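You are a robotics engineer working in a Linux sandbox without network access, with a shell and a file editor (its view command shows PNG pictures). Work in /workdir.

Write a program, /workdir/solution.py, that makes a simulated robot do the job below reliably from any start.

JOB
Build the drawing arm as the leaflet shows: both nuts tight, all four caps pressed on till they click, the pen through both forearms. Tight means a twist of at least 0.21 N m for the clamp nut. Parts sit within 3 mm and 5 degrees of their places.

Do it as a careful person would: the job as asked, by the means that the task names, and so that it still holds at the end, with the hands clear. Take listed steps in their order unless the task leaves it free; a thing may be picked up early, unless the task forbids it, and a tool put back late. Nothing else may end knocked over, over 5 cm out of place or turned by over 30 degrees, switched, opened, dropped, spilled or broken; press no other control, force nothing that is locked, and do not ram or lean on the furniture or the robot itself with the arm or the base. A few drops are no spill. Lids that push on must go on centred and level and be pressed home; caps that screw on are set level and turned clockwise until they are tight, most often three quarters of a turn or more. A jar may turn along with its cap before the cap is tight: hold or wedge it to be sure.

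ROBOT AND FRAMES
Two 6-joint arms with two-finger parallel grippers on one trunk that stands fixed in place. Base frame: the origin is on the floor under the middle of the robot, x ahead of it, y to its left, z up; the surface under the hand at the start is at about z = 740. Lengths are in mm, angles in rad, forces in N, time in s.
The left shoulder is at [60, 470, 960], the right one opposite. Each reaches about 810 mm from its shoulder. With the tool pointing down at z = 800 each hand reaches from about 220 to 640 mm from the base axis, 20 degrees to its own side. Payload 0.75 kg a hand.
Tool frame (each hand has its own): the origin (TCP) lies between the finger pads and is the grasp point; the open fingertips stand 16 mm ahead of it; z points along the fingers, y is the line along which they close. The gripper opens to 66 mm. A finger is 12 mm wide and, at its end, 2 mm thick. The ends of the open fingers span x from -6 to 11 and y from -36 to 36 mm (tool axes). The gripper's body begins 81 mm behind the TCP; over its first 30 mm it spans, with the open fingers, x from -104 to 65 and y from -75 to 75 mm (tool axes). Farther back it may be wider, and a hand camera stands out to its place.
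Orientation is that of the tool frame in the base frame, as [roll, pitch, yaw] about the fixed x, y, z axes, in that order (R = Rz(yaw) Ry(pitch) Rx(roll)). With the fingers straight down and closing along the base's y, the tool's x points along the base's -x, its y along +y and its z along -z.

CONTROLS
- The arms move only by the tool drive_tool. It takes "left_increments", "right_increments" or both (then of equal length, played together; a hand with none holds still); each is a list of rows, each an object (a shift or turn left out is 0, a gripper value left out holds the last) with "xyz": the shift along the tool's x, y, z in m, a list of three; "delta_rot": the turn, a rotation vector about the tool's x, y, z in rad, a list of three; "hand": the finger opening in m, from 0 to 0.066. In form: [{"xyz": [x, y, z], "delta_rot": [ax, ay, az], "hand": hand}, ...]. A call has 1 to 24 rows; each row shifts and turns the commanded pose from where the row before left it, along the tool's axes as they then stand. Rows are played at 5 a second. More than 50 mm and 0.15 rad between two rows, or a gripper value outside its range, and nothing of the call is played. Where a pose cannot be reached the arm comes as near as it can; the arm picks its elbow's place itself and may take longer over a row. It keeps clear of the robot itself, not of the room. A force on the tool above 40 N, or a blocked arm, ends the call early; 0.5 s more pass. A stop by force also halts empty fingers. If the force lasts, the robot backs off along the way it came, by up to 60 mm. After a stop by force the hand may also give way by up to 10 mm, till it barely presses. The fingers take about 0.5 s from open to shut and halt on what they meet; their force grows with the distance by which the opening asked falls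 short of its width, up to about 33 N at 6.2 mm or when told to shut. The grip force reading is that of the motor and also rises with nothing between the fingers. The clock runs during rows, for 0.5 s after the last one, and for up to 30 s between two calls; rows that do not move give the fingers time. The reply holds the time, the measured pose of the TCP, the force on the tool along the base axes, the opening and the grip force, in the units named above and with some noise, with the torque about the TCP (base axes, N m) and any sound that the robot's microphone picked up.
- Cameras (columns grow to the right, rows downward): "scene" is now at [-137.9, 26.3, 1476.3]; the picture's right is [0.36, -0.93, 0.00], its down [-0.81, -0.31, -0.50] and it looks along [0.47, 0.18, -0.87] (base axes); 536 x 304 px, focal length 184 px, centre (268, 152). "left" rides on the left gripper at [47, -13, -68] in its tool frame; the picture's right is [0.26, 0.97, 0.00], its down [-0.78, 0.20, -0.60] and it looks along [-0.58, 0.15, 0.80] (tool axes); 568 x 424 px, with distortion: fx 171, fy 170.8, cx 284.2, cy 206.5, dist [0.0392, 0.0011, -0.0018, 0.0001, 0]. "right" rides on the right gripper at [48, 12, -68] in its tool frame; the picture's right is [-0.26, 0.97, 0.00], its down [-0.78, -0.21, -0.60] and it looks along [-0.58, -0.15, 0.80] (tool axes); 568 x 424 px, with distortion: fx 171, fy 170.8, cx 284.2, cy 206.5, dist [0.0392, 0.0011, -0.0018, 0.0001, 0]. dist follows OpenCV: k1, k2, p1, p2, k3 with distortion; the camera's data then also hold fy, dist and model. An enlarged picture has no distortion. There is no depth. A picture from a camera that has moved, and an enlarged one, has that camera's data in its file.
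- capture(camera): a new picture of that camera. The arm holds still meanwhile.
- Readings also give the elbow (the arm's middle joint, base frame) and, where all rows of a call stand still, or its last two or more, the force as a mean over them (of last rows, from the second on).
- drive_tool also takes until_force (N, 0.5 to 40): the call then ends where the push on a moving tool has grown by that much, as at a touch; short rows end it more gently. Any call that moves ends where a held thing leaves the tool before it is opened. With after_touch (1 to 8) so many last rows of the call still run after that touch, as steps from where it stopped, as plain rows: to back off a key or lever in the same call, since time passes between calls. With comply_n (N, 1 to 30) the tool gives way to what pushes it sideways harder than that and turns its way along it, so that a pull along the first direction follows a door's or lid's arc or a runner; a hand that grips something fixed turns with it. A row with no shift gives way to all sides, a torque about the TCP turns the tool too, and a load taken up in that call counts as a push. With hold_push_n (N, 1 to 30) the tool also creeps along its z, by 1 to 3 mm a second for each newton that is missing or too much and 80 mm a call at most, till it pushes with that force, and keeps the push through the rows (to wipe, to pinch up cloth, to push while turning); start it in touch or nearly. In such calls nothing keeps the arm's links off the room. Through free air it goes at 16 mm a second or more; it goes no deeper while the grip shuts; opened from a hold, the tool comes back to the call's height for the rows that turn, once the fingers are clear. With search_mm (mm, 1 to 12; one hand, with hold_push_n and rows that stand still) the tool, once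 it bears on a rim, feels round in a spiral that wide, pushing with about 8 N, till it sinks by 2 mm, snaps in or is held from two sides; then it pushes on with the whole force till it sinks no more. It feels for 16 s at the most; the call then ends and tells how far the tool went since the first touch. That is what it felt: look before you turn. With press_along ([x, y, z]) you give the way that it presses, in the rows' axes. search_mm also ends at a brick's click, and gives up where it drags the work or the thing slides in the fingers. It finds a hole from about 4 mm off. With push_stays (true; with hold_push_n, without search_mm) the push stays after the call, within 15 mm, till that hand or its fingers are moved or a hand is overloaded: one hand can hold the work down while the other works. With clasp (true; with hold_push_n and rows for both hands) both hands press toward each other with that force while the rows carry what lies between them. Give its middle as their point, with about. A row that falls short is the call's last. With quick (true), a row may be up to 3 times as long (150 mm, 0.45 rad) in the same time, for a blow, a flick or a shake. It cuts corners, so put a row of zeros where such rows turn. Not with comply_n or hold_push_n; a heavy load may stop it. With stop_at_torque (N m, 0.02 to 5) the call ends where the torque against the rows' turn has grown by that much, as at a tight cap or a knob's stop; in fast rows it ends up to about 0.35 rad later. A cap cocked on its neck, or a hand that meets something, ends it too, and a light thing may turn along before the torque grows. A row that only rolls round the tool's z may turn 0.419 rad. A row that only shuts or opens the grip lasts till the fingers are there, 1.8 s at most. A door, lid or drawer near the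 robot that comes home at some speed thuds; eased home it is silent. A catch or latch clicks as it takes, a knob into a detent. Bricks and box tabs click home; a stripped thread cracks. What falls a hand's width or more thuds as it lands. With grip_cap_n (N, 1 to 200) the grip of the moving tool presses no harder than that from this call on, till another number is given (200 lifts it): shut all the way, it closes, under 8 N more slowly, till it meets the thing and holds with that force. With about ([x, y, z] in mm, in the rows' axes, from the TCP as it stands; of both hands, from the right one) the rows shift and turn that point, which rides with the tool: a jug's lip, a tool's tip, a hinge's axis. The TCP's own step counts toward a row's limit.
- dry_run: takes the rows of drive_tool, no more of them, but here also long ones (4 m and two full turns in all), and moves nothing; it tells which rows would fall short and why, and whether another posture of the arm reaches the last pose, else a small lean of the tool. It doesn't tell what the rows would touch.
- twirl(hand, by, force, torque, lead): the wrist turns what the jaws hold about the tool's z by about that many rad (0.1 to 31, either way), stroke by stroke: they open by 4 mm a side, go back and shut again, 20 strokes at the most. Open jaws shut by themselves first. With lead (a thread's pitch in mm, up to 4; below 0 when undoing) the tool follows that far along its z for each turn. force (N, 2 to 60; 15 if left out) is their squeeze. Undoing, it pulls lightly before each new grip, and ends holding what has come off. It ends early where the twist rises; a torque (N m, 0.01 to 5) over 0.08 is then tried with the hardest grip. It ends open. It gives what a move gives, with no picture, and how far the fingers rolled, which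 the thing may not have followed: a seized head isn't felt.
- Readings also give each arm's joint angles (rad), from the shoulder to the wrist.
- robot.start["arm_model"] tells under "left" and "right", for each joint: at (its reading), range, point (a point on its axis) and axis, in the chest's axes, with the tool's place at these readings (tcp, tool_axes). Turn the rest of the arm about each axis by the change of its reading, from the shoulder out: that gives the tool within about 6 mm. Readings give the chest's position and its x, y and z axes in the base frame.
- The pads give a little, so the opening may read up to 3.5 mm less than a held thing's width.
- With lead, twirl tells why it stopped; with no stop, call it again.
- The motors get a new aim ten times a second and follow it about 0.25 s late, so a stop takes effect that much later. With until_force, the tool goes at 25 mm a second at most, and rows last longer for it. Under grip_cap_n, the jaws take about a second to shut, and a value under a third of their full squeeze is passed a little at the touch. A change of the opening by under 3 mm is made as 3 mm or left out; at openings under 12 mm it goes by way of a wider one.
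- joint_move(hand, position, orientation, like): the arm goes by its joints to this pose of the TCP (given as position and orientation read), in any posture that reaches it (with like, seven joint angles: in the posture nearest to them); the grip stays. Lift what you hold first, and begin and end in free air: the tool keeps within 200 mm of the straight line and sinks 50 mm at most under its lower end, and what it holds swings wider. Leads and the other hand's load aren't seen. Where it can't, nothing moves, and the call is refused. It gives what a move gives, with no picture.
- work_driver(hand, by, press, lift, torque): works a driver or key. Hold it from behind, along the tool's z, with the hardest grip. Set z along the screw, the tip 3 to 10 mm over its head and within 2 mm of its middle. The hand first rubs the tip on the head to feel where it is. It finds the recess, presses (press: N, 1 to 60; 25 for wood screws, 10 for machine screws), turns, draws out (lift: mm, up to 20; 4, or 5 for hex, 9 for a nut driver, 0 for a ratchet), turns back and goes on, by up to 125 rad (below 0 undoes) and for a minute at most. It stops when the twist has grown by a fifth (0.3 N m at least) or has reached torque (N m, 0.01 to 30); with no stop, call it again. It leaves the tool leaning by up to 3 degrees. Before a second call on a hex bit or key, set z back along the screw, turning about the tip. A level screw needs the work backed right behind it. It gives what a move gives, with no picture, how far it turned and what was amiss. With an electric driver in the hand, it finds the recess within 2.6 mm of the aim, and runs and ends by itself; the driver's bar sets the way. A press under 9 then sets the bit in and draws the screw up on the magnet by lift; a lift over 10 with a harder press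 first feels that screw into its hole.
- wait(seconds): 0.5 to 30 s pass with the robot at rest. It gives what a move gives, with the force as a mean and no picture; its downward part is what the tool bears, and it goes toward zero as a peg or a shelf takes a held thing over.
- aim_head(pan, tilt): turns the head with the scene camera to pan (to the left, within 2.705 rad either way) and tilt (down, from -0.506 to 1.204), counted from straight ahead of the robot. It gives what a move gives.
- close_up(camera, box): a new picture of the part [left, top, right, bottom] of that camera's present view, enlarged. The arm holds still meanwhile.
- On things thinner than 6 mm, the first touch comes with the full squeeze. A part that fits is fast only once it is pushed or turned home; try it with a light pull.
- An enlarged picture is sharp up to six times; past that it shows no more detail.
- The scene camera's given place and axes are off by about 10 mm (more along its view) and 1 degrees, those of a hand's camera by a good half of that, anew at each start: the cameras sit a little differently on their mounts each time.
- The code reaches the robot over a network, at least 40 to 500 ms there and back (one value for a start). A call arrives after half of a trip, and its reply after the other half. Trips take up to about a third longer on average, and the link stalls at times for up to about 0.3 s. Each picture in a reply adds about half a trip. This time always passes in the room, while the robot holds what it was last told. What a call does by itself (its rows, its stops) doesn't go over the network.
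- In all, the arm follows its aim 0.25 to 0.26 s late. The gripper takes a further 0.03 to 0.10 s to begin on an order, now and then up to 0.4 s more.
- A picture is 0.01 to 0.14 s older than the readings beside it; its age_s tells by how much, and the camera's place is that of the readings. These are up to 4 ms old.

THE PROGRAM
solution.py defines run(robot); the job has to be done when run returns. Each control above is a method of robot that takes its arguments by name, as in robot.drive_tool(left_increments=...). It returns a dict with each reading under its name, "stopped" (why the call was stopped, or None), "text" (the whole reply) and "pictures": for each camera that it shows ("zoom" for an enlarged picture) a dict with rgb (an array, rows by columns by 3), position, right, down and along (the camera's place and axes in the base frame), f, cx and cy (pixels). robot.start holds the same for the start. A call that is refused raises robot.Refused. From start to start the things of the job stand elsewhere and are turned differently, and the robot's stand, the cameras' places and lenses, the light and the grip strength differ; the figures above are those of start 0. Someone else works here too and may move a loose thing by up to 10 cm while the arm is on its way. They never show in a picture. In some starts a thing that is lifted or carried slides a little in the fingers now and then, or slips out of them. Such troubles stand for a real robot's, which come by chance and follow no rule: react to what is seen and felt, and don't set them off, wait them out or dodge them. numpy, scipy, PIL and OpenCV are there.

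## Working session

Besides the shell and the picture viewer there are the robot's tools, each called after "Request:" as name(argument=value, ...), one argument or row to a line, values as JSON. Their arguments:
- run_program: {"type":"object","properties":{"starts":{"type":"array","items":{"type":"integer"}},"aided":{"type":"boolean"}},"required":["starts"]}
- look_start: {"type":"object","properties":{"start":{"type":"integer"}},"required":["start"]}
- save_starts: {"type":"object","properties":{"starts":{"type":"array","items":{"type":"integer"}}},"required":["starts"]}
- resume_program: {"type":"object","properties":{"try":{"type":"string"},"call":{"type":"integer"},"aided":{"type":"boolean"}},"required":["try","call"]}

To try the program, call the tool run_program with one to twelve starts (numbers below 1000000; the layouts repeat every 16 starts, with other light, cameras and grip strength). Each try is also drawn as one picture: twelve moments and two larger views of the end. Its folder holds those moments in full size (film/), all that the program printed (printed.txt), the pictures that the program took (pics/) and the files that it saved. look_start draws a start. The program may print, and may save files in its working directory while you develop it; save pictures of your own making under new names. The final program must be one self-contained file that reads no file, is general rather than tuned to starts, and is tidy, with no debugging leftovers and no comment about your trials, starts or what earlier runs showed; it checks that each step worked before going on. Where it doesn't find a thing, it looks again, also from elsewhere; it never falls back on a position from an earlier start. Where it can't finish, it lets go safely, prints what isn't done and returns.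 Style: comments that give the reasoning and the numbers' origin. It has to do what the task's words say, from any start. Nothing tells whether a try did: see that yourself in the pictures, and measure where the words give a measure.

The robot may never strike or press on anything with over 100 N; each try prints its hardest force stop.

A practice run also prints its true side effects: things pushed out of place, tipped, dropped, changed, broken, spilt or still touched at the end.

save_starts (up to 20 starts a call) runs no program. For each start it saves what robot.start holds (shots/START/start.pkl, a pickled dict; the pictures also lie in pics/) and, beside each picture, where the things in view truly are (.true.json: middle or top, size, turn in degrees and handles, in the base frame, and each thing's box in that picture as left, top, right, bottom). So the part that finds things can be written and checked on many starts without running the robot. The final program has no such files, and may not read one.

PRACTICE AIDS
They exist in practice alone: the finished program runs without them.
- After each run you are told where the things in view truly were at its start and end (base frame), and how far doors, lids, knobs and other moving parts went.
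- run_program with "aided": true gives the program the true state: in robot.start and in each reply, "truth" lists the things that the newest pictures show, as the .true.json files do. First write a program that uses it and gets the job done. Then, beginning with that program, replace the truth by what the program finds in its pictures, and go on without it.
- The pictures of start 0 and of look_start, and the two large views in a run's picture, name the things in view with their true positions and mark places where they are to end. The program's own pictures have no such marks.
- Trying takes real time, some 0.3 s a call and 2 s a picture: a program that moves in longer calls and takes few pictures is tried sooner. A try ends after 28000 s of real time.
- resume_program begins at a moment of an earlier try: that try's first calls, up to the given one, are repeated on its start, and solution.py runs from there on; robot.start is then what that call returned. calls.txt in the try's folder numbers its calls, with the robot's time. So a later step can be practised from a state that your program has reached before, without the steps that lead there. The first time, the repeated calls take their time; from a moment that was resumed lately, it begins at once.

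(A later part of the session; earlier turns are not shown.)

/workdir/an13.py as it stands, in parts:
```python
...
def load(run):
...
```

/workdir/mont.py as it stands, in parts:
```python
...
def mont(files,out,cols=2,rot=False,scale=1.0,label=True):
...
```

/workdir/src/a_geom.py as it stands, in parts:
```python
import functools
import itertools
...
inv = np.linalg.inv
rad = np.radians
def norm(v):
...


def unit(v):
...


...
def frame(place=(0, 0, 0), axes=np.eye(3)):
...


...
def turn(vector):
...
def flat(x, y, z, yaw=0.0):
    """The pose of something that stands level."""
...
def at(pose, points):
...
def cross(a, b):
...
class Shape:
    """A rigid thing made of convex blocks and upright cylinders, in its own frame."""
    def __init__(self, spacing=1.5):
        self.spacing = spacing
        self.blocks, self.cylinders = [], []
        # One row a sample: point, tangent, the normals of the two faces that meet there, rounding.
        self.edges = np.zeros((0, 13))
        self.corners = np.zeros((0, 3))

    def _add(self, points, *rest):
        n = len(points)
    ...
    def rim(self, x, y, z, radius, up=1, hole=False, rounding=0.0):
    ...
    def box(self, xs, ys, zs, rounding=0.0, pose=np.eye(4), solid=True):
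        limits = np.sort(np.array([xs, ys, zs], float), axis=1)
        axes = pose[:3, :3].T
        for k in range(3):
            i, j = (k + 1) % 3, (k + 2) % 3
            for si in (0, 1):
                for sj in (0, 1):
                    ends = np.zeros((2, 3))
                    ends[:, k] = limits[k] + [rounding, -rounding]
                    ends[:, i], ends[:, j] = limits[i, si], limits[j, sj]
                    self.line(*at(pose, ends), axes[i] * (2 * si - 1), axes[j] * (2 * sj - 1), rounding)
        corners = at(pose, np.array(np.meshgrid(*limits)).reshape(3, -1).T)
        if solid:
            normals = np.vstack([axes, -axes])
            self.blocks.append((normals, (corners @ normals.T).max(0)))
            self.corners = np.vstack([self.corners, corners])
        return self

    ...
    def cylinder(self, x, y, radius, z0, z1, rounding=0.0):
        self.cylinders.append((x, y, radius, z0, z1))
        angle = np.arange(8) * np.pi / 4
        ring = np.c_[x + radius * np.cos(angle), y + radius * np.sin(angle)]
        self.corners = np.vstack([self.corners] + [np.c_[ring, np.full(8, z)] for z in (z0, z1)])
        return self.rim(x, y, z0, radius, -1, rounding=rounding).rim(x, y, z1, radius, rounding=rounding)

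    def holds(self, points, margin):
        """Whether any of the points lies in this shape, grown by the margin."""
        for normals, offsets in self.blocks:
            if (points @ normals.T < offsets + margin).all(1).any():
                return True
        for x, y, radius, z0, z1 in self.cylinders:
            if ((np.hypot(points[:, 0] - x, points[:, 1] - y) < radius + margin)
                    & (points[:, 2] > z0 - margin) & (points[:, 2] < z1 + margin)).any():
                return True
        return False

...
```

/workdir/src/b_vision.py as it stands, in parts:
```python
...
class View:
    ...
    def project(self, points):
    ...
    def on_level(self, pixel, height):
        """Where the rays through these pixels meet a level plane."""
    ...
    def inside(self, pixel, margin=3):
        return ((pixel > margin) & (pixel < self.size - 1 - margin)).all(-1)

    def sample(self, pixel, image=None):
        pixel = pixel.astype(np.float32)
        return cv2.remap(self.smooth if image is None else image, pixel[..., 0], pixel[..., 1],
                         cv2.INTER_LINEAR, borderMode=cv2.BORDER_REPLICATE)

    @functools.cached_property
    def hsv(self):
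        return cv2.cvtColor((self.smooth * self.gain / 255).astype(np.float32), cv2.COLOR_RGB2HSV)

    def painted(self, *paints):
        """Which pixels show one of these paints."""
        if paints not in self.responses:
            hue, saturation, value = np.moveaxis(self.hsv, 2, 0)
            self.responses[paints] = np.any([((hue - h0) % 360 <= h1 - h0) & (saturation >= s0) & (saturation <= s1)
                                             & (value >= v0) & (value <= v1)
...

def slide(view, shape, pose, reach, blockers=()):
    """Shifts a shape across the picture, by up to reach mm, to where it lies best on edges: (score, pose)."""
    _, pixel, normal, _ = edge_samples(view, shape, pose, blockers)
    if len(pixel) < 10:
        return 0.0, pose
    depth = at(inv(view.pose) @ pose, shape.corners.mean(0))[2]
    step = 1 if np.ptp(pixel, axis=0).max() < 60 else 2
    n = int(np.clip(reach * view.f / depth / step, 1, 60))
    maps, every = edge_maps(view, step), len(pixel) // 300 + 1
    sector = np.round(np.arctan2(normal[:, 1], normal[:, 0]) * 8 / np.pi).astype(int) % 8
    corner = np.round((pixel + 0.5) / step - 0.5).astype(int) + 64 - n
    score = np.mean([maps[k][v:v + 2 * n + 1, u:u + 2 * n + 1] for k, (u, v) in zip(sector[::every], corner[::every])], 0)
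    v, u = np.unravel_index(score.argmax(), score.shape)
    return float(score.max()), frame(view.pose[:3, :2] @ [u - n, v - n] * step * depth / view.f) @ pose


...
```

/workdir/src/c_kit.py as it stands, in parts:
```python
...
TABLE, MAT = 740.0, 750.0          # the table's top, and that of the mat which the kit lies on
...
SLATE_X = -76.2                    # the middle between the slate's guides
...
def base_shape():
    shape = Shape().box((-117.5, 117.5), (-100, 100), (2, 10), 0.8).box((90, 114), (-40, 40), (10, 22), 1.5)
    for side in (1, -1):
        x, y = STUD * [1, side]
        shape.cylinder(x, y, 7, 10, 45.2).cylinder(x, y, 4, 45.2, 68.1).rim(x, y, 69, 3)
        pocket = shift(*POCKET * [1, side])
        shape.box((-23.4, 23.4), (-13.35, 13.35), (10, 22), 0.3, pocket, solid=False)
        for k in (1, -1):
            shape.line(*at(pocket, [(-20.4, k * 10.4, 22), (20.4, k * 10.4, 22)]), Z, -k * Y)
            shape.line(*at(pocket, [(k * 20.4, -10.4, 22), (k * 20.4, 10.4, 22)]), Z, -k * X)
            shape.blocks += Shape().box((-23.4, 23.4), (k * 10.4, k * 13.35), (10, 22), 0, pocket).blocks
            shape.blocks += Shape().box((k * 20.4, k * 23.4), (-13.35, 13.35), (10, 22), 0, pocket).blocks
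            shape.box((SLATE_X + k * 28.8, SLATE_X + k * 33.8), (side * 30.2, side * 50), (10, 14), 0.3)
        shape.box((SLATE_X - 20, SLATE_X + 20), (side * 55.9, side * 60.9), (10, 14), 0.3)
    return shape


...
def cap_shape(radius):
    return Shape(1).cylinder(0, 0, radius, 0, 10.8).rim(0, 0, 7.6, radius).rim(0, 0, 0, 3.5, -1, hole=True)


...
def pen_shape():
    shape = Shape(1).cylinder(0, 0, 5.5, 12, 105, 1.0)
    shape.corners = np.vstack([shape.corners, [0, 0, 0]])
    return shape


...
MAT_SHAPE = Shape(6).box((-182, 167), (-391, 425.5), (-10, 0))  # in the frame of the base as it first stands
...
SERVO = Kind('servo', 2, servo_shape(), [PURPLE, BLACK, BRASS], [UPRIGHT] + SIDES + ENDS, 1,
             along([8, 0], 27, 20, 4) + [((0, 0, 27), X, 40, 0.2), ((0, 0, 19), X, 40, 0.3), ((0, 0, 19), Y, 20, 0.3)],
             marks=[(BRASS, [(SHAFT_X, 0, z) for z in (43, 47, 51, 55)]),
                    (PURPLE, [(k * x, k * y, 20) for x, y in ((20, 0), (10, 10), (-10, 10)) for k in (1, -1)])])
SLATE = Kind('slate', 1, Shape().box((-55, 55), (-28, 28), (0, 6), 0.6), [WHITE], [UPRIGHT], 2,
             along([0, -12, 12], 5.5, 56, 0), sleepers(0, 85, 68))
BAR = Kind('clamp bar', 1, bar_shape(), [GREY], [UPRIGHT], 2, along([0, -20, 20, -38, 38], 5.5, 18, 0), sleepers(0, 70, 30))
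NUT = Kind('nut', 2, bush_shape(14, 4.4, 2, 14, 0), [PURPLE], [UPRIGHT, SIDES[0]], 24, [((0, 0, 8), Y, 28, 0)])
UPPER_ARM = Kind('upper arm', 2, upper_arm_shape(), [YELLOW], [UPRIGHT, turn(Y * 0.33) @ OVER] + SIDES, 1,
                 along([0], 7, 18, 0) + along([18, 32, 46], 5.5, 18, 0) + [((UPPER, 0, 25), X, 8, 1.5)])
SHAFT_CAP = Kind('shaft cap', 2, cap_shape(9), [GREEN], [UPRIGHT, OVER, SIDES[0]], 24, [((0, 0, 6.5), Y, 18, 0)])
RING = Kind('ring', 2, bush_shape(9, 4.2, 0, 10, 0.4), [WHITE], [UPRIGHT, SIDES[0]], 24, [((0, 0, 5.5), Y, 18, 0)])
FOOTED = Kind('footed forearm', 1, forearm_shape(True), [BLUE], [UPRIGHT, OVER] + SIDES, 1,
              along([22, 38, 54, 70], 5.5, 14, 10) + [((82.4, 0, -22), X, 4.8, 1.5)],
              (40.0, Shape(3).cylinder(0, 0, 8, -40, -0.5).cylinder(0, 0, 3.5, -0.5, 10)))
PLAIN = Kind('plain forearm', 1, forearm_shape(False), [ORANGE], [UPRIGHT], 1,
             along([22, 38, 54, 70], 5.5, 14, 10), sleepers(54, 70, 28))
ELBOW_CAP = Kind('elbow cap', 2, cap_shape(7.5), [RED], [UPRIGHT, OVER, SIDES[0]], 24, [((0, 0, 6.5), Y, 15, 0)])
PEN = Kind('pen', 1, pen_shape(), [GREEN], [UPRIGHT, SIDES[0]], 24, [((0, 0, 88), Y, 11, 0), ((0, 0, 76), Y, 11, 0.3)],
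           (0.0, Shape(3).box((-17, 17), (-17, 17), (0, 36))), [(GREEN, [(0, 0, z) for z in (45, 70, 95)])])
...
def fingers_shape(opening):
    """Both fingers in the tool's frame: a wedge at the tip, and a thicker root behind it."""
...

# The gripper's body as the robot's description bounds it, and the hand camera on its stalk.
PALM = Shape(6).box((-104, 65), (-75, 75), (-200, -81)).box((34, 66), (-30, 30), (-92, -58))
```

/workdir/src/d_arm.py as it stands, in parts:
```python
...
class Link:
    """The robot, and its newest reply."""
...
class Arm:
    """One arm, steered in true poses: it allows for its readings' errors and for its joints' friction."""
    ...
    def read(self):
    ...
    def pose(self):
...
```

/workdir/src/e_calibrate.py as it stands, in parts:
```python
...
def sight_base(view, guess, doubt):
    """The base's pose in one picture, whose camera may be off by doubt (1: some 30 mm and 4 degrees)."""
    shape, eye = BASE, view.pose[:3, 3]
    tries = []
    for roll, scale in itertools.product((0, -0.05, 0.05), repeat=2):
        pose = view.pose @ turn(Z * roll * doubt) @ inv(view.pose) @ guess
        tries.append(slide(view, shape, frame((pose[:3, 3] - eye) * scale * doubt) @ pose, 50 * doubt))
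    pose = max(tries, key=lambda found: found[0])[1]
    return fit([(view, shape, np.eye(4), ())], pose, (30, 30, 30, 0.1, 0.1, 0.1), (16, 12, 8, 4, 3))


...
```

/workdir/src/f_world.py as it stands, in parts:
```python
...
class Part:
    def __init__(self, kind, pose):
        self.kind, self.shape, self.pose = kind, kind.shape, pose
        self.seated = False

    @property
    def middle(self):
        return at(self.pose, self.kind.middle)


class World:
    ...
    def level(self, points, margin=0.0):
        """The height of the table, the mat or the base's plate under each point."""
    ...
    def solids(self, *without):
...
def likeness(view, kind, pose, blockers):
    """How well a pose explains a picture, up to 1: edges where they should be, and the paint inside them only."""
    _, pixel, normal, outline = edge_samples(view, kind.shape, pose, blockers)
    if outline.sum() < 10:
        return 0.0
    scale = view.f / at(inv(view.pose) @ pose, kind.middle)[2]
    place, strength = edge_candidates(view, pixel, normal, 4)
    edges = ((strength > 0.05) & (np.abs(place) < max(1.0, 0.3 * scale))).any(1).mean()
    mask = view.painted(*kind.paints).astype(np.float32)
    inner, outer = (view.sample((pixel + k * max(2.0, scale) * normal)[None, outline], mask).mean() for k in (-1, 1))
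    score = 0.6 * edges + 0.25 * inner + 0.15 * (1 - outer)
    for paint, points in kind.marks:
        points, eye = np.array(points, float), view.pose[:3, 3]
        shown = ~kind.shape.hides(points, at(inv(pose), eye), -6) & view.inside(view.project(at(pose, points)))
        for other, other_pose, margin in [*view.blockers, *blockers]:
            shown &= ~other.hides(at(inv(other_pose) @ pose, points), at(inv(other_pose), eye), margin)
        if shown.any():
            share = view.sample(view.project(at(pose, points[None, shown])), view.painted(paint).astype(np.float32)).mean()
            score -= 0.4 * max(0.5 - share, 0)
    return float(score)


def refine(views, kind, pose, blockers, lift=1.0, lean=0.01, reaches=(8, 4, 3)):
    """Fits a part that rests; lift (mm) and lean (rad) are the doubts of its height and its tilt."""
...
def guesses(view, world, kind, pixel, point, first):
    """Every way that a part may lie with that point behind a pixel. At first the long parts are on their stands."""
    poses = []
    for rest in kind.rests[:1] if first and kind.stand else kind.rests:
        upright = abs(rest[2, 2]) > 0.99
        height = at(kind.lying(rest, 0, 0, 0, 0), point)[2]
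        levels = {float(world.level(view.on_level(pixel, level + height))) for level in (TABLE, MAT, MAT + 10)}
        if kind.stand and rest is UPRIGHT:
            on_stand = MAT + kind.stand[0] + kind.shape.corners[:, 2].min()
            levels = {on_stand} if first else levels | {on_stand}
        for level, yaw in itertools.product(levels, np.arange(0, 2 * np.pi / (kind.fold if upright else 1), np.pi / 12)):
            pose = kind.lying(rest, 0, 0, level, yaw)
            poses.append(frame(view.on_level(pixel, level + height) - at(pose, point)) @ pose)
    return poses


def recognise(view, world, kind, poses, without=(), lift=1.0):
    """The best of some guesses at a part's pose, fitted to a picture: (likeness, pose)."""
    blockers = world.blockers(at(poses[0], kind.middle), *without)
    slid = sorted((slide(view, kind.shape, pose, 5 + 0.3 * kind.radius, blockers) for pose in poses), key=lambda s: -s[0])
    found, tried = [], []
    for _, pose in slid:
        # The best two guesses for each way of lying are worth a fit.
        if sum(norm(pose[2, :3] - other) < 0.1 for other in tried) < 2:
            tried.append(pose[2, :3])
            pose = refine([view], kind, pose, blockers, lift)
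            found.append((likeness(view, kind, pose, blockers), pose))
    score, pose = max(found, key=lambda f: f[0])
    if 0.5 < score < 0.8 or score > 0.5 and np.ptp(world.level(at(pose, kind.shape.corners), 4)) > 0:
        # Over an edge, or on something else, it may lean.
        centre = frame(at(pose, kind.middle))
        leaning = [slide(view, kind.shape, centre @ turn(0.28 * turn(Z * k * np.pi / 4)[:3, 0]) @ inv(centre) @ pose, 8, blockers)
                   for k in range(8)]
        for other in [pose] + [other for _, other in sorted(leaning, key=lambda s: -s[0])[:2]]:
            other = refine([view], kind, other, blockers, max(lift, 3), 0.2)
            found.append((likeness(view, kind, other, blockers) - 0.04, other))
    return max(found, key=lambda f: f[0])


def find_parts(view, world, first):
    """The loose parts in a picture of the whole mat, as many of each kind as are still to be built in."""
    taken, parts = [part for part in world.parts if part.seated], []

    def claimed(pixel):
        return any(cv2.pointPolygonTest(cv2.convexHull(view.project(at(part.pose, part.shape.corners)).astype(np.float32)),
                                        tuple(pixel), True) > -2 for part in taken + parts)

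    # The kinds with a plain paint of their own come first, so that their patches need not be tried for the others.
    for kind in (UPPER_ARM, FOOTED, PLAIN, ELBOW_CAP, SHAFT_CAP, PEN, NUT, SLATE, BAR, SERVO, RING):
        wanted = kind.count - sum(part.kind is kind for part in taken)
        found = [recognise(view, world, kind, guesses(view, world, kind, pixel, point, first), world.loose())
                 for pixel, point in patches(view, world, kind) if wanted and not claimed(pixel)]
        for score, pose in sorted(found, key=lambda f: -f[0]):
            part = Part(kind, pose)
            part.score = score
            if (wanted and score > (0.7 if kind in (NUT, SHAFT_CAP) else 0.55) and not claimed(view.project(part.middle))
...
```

```bash
cd /workdir && python3 - <<'EOF'
s=open('src/b_vision.py').read()
s=s.replace('''    return float(score.max()), frame(view.pose[:3, :2] @ [u - n, v - n] * step * depth / view.f) @ pose
''','''    move = view.pose[:3, :2] @ [u - n, v - n] * step * depth / view.f
    sight = unit(at(pose, shape.corners.mean(0)) + move - view.pose[:3, 3])
    if level and sight[2] < -0.2:
        move -= sight * move[2] / sight[2]
    return float(score.max()), frame(move) @ pose
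''')
s=s.replace('''def slide(view, shape, pose, reach, blockers=()):
    """Shifts a shape across the picture, by up to reach mm, to where it lies best on edges: (score, pose)."""''','''def slide(view, shape, pose, reach, blockers=(), level=True):
    """Shifts a shape across the picture, by up to reach mm, to where it lies best on edges: (score, pose).

    It keeps its height, or with level false its distance from the camera.
    """''')
open('src/b_vision.py','w').write(s)
s=open('src/e_calibrate.py').read()
s=s.replace("@ pose, 50 * doubt))","@ pose, 50 * doubt, level=False))")
open('src/e_calibrate.py','w').write(s)
EOF
python3 an13.py 013_start6 013_start14 012_start{4,13}; python3 - <<'EOF'
import sys; sys.path.insert(0,'/workdir')
from an13 import *
ims=[]
for run in ('013_start6','013_start14','012_start4'):
    v,w,T,_=load(run); a=cv2.imread(f'v/{run}.png'); seen=[]
    for e in T:
        if e['name'].startswith('servo') and all(norm(np.array(e['centre'])-s)>10 for s in seen):
            seen.append(np.array(e['centre'])); u,vv=v.project(seen[-1]).astype(int); ims.append(np.ascontiguousarray(a[max(vv-50,0):vv+50,u-50:u+50]))
mont(ims,'v/a.png',6,False,2.4)
EOF
```

```text
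013_start6 0.9034045922406968 [1.  1.  1.1]
 #servo: 0.86/t90vs90 0.64 #slate: 0.86 #clamp bar: 0.94 #nut: 0.82 0.81 #upper arm: 0.86 0.85 #shaft cap: 0.90 0.89 #ring: 0.96 0.90 #footed forearm: 0.87 #plain forearm: 0.93 #elbow cap: 0.91 0.91 #pen: 0.87/d8 8s
013_start14 0.9136633663366337 [1. 1. 1.]
 #servo: 0.77 0.59/t121vs16/d8 #slate: 0.88 #clamp bar: 0.94 #nut: 0.94/d5 0.84 #upper arm: 0.86 0.85 #shaft cap: 0.90 0.88 #ring: 0.95 0.90 #footed forearm: 0.88 #plain forearm: 0.94 #elbow cap: 0.92 0.92 #pen: 0.89/d9 6s
012_start4 0.9216152019002375 [1.1 1.1 1.2]
 #servo: 0.58 MISSING #slate: 0.94 #clamp bar: 0.92 #nut: 0.85/d76 0.84 #upper arm: 0.85 0.85 #shaft cap: 0.91 0.90 #ring: 0.94 0.89 #footed forearm: 0.88 #plain forearm: 0.93 #elbow cap: 0.90 0.90/t0vs180 #pen: 0.93/t13vs1/d14 6s
012_start13 0.9098095580309019 [1.  1.1 1.2]
 #servo: 0.84 0.82 #slate: 0.82/d9 #clamp bar: 0.87 #nut: 0.88 0.80/d163 #upper arm: 0.85 0.84 #shaft cap: 0.89 0.79 #ring: 0.91 0.69 #footed forearm: 0.87 #plain forearm: 0.92 #elbow cap: 0.91 0.65/t0vs180 #pen: 0.81 9s
```

View /workdir/v/a.png

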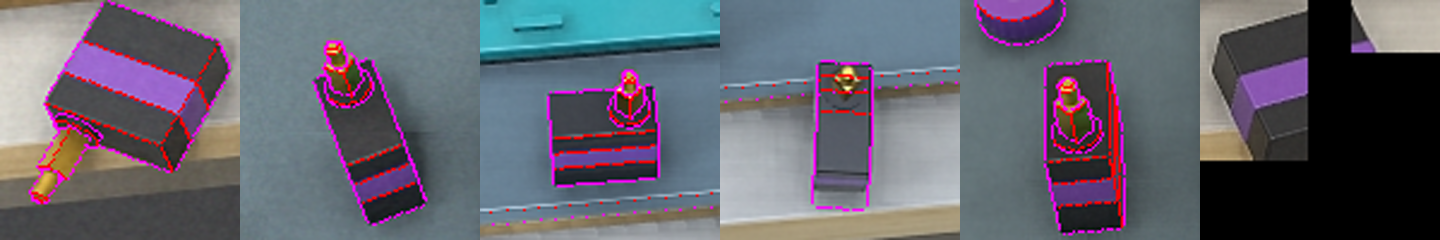

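```bash
cd /workdir && python3 - <<'EOF'
s=open('src/f_world.py').read()
s=s.replace('''            score -= 0.4 * max(0.5 - share, 0)
''','''            score -= max(0.2 - share, 0)
''')
s=s.replace('''            poses.append(frame(view.on_level(pixel, level + height) - at(pose, point)) @ pose)
    return poses
''','''            poses.append(frame(view.on_level(pixel, level + height) - at(pose, point)) @ pose)
    # A part that lies over the mat's edge leans down toward the table.
    spot, compass = view.on_level(pixel, MAT + 10), np.array([X, Y, -X, -Y]) @ world.mat[:3, :3].T
    slope = np.minimum(world.level(spot + kind.radius * compass), MAT) @ compass
    if norm(slope) > 1 and not (first and kind.stand):
        lean = turn(0.28 * cross(unit(slope), Z))
        poses += [frame(at(pose, point)) @ lean @ frame(-at(pose, point)) @ pose for pose in poses]
    return poses
''')
old=s[s.index("    if 0.5 < score < 0.8 or"):s.index("def find_parts")]
s=s.replace(old,'''    if 0.5 < score < 0.8 or score > 0.5 and np.ptp(world.level(at(pose, kind.shape.corners), 4)) > 0:
        # Over an edge, or on something else, it may lean by any angle.
        pose = refine([view], kind, pose, blockers, max(lift, 3), 0.2, (12, 8, 4, 3))
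        found.append((likeness(view, kind, pose, blockers) - 0.02, pose))
    return max(found, key=lambda f: f[0])


''')
open('src/f_world.py','w').write(s)
EOF
python3 an13.py 013_start6 013_start14 012_start{4,0,3}
```

```text
013_start6 0.9034045922406968 [1.  1.  1.1]
 #servo: 0.86/t90vs90 0.76 #slate: 0.86 #clamp bar: 0.94 #nut: 0.82 0.81 #upper arm: 0.86 0.85 #shaft cap: 0.90 0.89 #ring: 0.96 0.90 #footed forearm: 0.87 #plain forearm: 0.93 #elbow cap: 0.91 0.91 #pen: 0.87/d8 9s
013_start14 0.9136633663366337 [1. 1. 1.]
 #servo: 0.81 0.57/t16vs16 #slate: 0.88 #clamp bar: 0.94 #nut: 0.94/d5 0.84 #upper arm: 0.86 0.85 #shaft cap: 0.90 0.88 #ring: 0.95 0.90 #footed forearm: 0.88 #plain forearm: 0.94 #elbow cap: 0.92 0.92 #pen: 0.89/d9 14s
012_start4 0.9216152019002375 [1.1 1.1 1.2]
 #servo: 0.70 MISSING #slate: 0.94 #clamp bar: 0.92 #nut: 0.85/d76 0.84 #upper arm: 0.85 0.85 #shaft cap: 0.91 0.90 #ring: 0.94 0.89 #footed forearm: 0.88 #plain forearm: 0.93 #elbow cap: 0.90 0.90/t0vs180 #pen: 0.85/t6vs1/d5 11s
012_start0 0.9156769596199525 [1.  1.1 1.1]
 #servo: 0.84 0.79 #slate: 0.88 #clamp bar: 0.95 #nut: 0.89/d76 0.84 #upper arm: 0.85 0.85 #shaft cap: 0.91 0.90 #ring: 0.90 0.83 #footed forearm: 0.86 #plain forearm: 0.94 #elbow cap: 0.77/t90vs90 0.69/t23vs90 #pen: 0.81 24s
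012_start3 0.894395730080061 [1.  1.  1.1]
 #servo: 0.78 0.56 #slate: 0.83/d9 #clamp bar: 0.92 #nut: 0.79 0.77/d99 #upper arm: 0.85 0.84 #shaft cap: 0.92 0.90 #ring: 0.96 0.77 #footed forearm: 0.87 #plain forearm: 0.92 #elbow cap: 0.91 0.74/t90vs90 #pen: 0.85/t6vs1/d5 9s
```

```bash
cd /workdir && python3 - <<'EOF'
s=open('src/a_geom.py').read()
s=s.replace('''        self.corners = np.zeros((0, 3))

''','''        self.pieces = []  # the corners of each solid

    @property
    def corners(self):
        return np.vstack(self.pieces)

''')
s=s.replace('''            self.corners = np.vstack([self.corners, corners])
''','''            self.pieces.append(corners)
''').replace('''        self.corners = np.vstack([self.corners, corners])
''','''        self.pieces.append(corners)
''')
s=s.replace('''        angle = np.arange(8) * np.pi / 4
        ring = np.c_[x + radius * np.cos(angle), y + radius * np.sin(angle)]
        self.corners = np.vstack([self.corners] + [np.c_[ring, np.full(8, z)] for z in (z0, z1)])
''','''        angle = np.arange(12) * np.pi / 6
        ring = np.c_[x + radius * np.cos(angle), y + radius * np.sin(angle)]
        self.pieces.append(np.vstack([np.c_[ring, np.full(12, z)] for z in (z0, z1)]))
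''')
s=s.replace('''    @property
    def corners(self):''','''    @functools.cached_property
    def corners(self):''')
s=s.replace('''    def holds(self, points, margin):''','''    def join(self, other, edges=True):
        self.blocks += other.blocks
        self.cylinders += other.cylinders
        self.pieces += other.pieces
        self.edges = np.vstack([self.edges, other.edges]) if edges else self.edges
        return self

    def holds(self, points, margin):''')
open('src/a_geom.py','w').write(s)
s=open('src/c_kit.py').read()
s=s.replace("shape.blocks += Shape().box((-23.4, 23.4), (k * 10.4, k * 13.35), (10, 22), 0, pocket).blocks","shape.join(Shape().box((-23.4, 23.4), (k * 10.4, k * 13.35), (10, 22), 0, pocket), edges=False)")
s=s.replace("shape.blocks += Shape().box((k * 20.4, k * 23.4), (-13.35, 13.35), (10, 22), 0, pocket).blocks","shape.join(Shape().box((k * 20.4, k * 23.4), (-13.35, 13.35), (10, 22), 0, pocket), edges=False)")
s=s.replace("    shape.corners = np.vstack([shape.corners, [0, 0, 0]])\n","    shape.pieces.append(np.zeros((1, 3)))  # the tip\n")
s=s.replace('''    return Shape(1).cylinder(0, 0, radius, 0, 10.8).rim(0, 0, 7.6, radius).rim(0, 0, 0, 3.5, -1, hole=True)
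''','''    shape = Shape(1).cylinder(0, 0, radius, 0, 10.8).rim(0, 0, 7.6, radius).rim(0, 0, 0, 3.5, -1, hole=True)
    shape.pieces[0] = np.vstack([shape.pieces[0], [0, 0, 13]])  # the dome's top
    return shape
''')
s=s[:s.index("# The gripper's body as")]+'''# The gripper's body within the bounds that the robot's description gives: the fingers' rail, the
# bracket on the -x side, and the hand's camera on its stalk.
PALM = (Shape(5).box((-32, 32), (-75, 75), (-115, -81)).box((-104, -32), (-26, 26), (-150, -95))
        .box((32, 65), (-26, 26), (-95, -58)).box((-45, 45), (-45, 45), (-230, -115)))
PAD = np.array([3.4, 0, 12])  # the point of the pads that a part is gripped at
'''
open('src/c_kit.py','w').write(s)
EOF
cat > src/g_plan.py <<'EOF'
# ----------------------------------------------------------------------------------------------
# Planning. The hand comes straight down on everything, so a map of heights tells where it fits.
# ----------------------------------------------------------------------------------------------

MOST_LEAN = rad(53)  # of the hand from the vertical


class Terrain:
    """The height of what stands on the table, in cells of 1 mm."""

    CORNER = np.array([100.0, -800.0])

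    def __init__(self, world, *without):
        self.heights, self.grown = np.full((1500, 760), TABLE, np.float32), {}
        pieces = [at(pose, piece) for shape, pose in [(MAT_SHAPE, world.mat)] + world.solids(*without)
                  for piece in shape.pieces]
        pieces.append(at(world.mat, LEAFLET))
        for piece in sorted(pieces, key=lambda piece: piece[:, 2].max()):
            outline = cv2.convexHull(np.round((piece[:, :2] - self.CORNER) * 8).astype(np.int32))
            cv2.fillConvexPoly(self.heights, outline, float(piece[:, 2].max()), shift=3)

    def under(self, points, margin):
        """The greatest height within a margin of each point."""
        if margin not in self.grown:
            self.grown[margin] = cv2.dilate(self.heights, cv2.getStructuringElement(cv2.MORPH_ELLIPSE, (2 * margin + 1,) * 2))
        u, v = np.clip(np.round(points[:, :2] - self.CORNER).astype(int), 0, [759, 1499]).T
        return self.grown[margin][v, u]

    def room(self, points, margin):
        return float((points[:, 2] - self.under(points, margin)).min())

    def opening_for(self, tool, width):
        """The widest useful opening with which the hand fits round something here, or None."""
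        if self.room(at(tool, PALM.edges[:, :3]), 7) > 4 and self.room(at(tool, finger_points(round(width))), 1) > 0.9:
            for spare in (16, 11, 7):
                opening = min(round(width + spare), 66)
                if self.room(at(tool, finger_points(opening)), 2) > 0.9:
                    return opening
        return None


@functools.lru_cache(None)
def finger_points(opening):
    return fingers_shape(opening).edges[:, :3]


Grasp = collections.namedtuple('Grasp', 'tool middle width cost')  # tool and middle in the part's frame
Stance = collections.namedtuple('Stance', 'cost tool opening pose')  # the hand's pose, and the part's with it
Move = collections.namedtuple('Move', 'cost arm grasp take put')


@functools.lru_cache(None)
def grasps_of(kind):
    """Every way to hold a part: at each of its grips, from all round the line of closing, more or less deep."""
    found, points = [], kind.shape.edges[:, :3]
    for (middle, line, width, cost), angle, back in itertools.product(kind.grips, np.arange(72) * np.pi / 36, (0, 1.6, 3.2)):
        approach = turn(line * angle)[:3, :3] @ -Z
        for closing in [line] if kind.fold == 24 and abs(angle - np.pi) > np.pi else [line, -line]:
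            axes = np.array([cross(closing, approach), closing, approach]).T
            tool = frame(middle - axes @ (PAD + [0, 0, back]), axes)
            local = at(inv(tool), points)
            if not fingers_shape(round(width + 1.4)).holds(local, 0) and not PALM.holds(local, 4):
                found.append(Grasp(tool, np.array(middle, float), width, cost + 0.12 * back))
    return found


def stance_cost(arm, tool):
    """How awkward a pose of the hand is, or infinity where it is out of reach."""
    lean = math.acos(min(-tool[2, 2], 1))
    if lean > MOST_LEAN or abs(tool[2, 1]) > 0.3:
        return np.inf
    strain = arm.strain(tool)
    # The camera measures best across its line of sight, so that line should be steep.
    slant = math.acos(-unit(tool[:3, :3] @ (PAD - arm.mount[:3, 3]))[2])
    return 0.7 * strain ** 2 + 0.7 * lean ** 2 + max(slant - 0.5, 0) ** 2 + 2 * abs(tool[2, 1]) if strain < 1 else np.inf


def options(arm, grasp, poses):
    costs = ((stance_cost(arm, pose @ grasp.tool), pose) for pose in poses)
    return sorted((option for option in costs if option[0] < np.inf), key=lambda option: option[0])


def best_stance(terrain, grasp, choices):
    """The cheapest of the options at which the hand fits; room to open wide is worth something."""
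    best = None
    for cost, pose in choices:
        if best and cost >= best.cost:
            break
        opening = terrain.opening_for(pose @ grasp.tool, grasp.width)
        if opening:
            cost += 0.04 * (min(grasp.width + 16, 66) - opening)
            if not best or cost < best.cost:
                best = Stance(cost, pose @ grasp.tool, opening, pose)
    return best


def plan_move(arms, terrain, kind, starts, goals):
    """The cheapest way for one hand to carry a part from one of these poses to one of those, or None."""
    starts, goals = ([pose @ alike for pose in poses for alike in kind.alike] for poses in (starts, goals))
    ups = [np.unique(np.round([pose[2, :3] for pose in poses], 2), axis=0) for poses in (starts, goals)]
    candidates = []
    for grasp in grasps_of(kind):
        if all((-up @ grasp.tool[:3, 2]).max() > math.cos(MOST_LEAN) for up in ups):
            for arm in arms:
                takes = options(arm, grasp, starts)
                puts = takes and options(arm, grasp, goals)
                if puts:
                    candidates.append((grasp.cost + takes[0][0] + puts[0][0], arm, grasp, takes, puts))
    best = None
    for least, arm, grasp, takes, puts in sorted(candidates, key=lambda candidate: candidate[0]):
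        if best and least >= best.cost:
            break
        take = best_stance(terrain, grasp, takes)
        put = take and best_stance(terrain, grasp, puts)
        if put and (not best or grasp.cost + take.cost + put.cost < best.cost):
            best = Move(grasp.cost + take.cost + put.cost, arm, grasp, take, put)
    return best
EOF
sed -i 's/^import functools/import collections\nimport functools/' src/a_geom.py
sed -i 's/^MAT_SHAPE = \(.*\)$/MAT_SHAPE = \1\nLEAFLET = Shape().box((192, 400), (-230, 230), (0, 300)).corners  # in the same frame, with room to spare/' src/c_kit.py
cat > an14.py <<'EOF'
from dev import *
import time
np.set_printoptions(suppress=True,linewidth=200,precision=1)
D=pickle.load(open('runs/013_start12/log.pkl','rb'))
class R: start=D['start']
link=Link(R); arms=[Arm(link,'left'),Arm(link,'right')]
def seats():
    S=[]
    for s in(1,-1): S.append((SERVO,flat(52.7,s*30.1,10)))
    S+=[(SLATE,flat(SLATE_X,0,10,np.pi/2)),(BAR,flat(67,0,46,np.pi/2))]
    S+=[(NUT,flat(67,s*57.2,54)) for s in(1,-1)]
    S+=[(UPPER_ARM,flat(42.7,s*30.1,48,s*rad(135))) for s in(1,-1)]
    S+=[(SHAFT_CAP,flat(42.7,s*30.1,62)) for s in(1,-1)]
    S+=[(RING,flat(-3.3,-76,56)),(FOOTED,flat(-3.3,76,56,rad(-133.6))),(RING,flat(-3.3,76,66)),(PLAIN,flat(-3.3,-76,66,rad(133.6)))]
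    S+=[(ELBOW_CAP,flat(-3.3,s*76,76)) for s in(1,-1)]+[(PEN,flat(-75.7,0,16))]
    return S
def fixed(B):
    x,y=B; q=-np.pi/2
    return {SLATE:[flat(x-100,y+250,758,q)],BAR:[flat(x+110,y-240,758,q)],UPPER_ARM:[flat(x-35,y+347+32.5,750,q),flat(x+20,y+347+32.5,750,q)],
      FOOTED:[flat(x+100,y+331+53.5,790,q)],PLAIN:[flat(x+30,y-254+53.5,758,q)],PEN:[flat(x+109,y-370,750)]}
if __name__=='__main__':
  for B,P in eval(sys.argv[1]):
    w=World(flat(B[0]+7.5,B[1],MAT)); w.base=flat(P[0],P[1],MAT,rad(P[2]) if len(P)>2 else 0); F=fixed(B); out=''; t0=time.time()
    for k,seat in seats():
        T=Terrain(w); g=w.base@seat; out+=' '+k.name[:7]+':'
        if k in F:
            m=plan_move(arms,T,k,[F[k].pop()],[g]); out+=f'{m.arm.side[0]}{m.cost:.1f}' if m else '--'
        else:
            for a in arms:
                m=plan_move([a],T,k,[g],[g]); out+=f'{a.side[0]}{m.put.cost:.1f}' if m else '-'
        p=Part(k,g); p.seated=True; w.parts.append(p)
    print(B,P,out,'%.0fs'%(time.time()-t0))
EOF
sed -i 's/y+347+32.5/y+297+50+32.5-50/g' an14.py
python3 an14.py "[((465,50),(472,50)),((465,50),(430,50)),((465,0),(472,0)),((465,0),(430,0)),((465,-100),(430,0)),((465,-100),(430,-60)),((565,-150),(462,-50)),((565,-150),(462,0)),((565,-50),(462,0)),((565,-50),(462,40))]"
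```

```text
(465, 50) (472, 50)  servo:l0.2- servo:l0.6r1.0 slate:l0.0 clamp b:r2.7 nut:l0.1- nut:l0.5r0.4 upper a:l0.7 upper a:l3.4 shaft c:l0.1r0.8 shaft c:l0.2r0.4 ring:l0.3r0.1 footed :l0.2 ring:l0.0r0.9 plain f:-- elbow c:l0.0r0.9 elbow c:l0.3r0.1 pen:r0.3 11s
(465, 50) (430, 50)  servo:l0.1- servo:l0.4r0.6 slate:l0.0 clamp b:r2.0 nut:l0.1r0.9 nut:l0.3r0.2 upper a:l0.6 upper a:l2.5 shaft c:l0.0r0.6 shaft c:l0.2r0.2 ring:l0.2r0.1 footed :l0.2 ring:l0.0r0.7 plain f:r0.9 elbow c:l0.0r0.6 elbow c:l0.2r0.1 pen:r0.2 9s
(465, 0) (472, 0)  servo:l0.5- servo:-r0.5 slate:l0.3 clamp b:r2.1 nut:l0.2r0.8 nut:l0.8r0.2 upper a:l1.0 upper a:l4.0 shaft c:l0.2r0.4 shaft c:l0.4r0.2 ring:l0.5r0.0 footed :l0.6 ring:l0.0r0.5 plain f:r0.7 elbow c:l0.0r0.5 elbow c:l0.5r0.0 pen:r0.1 8s
(465, 0) (430, 0)  servo:l0.3r0.6 servo:l0.6r0.3 slate:l0.1 clamp b:r0.9 nut:l0.1r0.6 nut:l0.6r0.1 upper a:l0.8 upper a:l2.9 shaft c:l0.1r0.3 shaft c:l0.3r0.1 ring:l0.4r0.0 footed :l0.3 ring:l0.0r0.4 plain f:r0.3 elbow c:l0.0r0.3 elbow c:l0.3r0.0 pen:r0.0 9s
(465, -100) (430, 0)  servo:l0.3r0.6 servo:l0.6r0.3 slate:l0.1 clamp b:r0.8 nut:l0.1r0.6 nut:l0.6r0.1 upper a:l0.8 upper a:l2.3 shaft c:l0.1r0.3 shaft c:l0.3r0.1 ring:l0.4r0.0 footed :l0.3 ring:l0.0r0.4 plain f:r0.3 elbow c:l0.0r0.3 elbow c:l0.3r0.0 pen:r0.0 9s
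(465, -100) (430, -60)  servo:l0.6r0.3 servo:-r0.1 slate:l0.5 clamp b:r0.4 nut:l0.3r0.3 nut:l1.0r0.0 upper a:l1.4 upper a:l3.0 shaft c:l0.3r0.1 shaft c:l0.6r0.0 ring:l0.7r0.0 footed :l1.0 ring:l0.1r0.1 plain f:r0.2 elbow c:l0.1r0.2 elbow c:l0.7r0.0 pen:r0.0 10s
(565, -150) (462, -50)  servo:l0.9r0.5 servo:-r0.2 slate:l0.6 clamp b:-- nut:l0.4r0.4 nut:l1.2r0.1 upper a:-- upper a:l2.9 shaft c:l0.4r0.2 shaft c:l0.7r0.1 ring:l0.8r0.0 footed :-- ring:l0.1r0.2 plain f:r0.3 elbow c:l0.1r0.2 elbow c:l0.8r0.0 pen:r0.3 7s
(565, -150) (462, 0)  servo:l0.5r1.0 servo:l1.0r0.5 slate:l0.4 clamp b:-- nut:l0.2r0.7 nut:l0.7r0.2 upper a:l2.5 upper a:l2.4 shaft c:l0.2r0.4 shaft c:l0.4r0.2 ring:l0.5r0.1 footed :-- ring:l0.1r0.5 plain f:r0.7 elbow c:l0.0r0.5 elbow c:l0.5r0.0 pen:r0.3 7s
(565, -50) (462, 0)  servo:l0.5r1.0 servo:l1.0r0.5 slate:l0.2 clamp b:-- nut:l0.2r0.7 nut:l0.7r0.2 upper a:l1.7 upper a:l2.7 shaft c:l0.2r0.4 shaft c:l0.4r0.2 ring:l0.5r0.1 footed :-- ring:l0.1r0.5 plain f:r0.9 elbow c:l0.0r0.5 elbow c:l0.5r0.0 pen:r0.3 7s
(565, -50) (462, 40)  servo:l0.2- servo:l0.6r0.8 slate:l0.1 clamp b:-- nut:l0.1r1.1 nut:l0.5r0.3 upper a:l1.2 upper a:l2.5 shaft c:l0.1r0.6 shaft c:l0.2r0.3 ring:l0.3r0.1 footed :-- ring:l0.0r0.8 plain f:-- elbow c:l0.0r0.7 elbow c:l0.3r0.1 pen:r0.3 6s
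```

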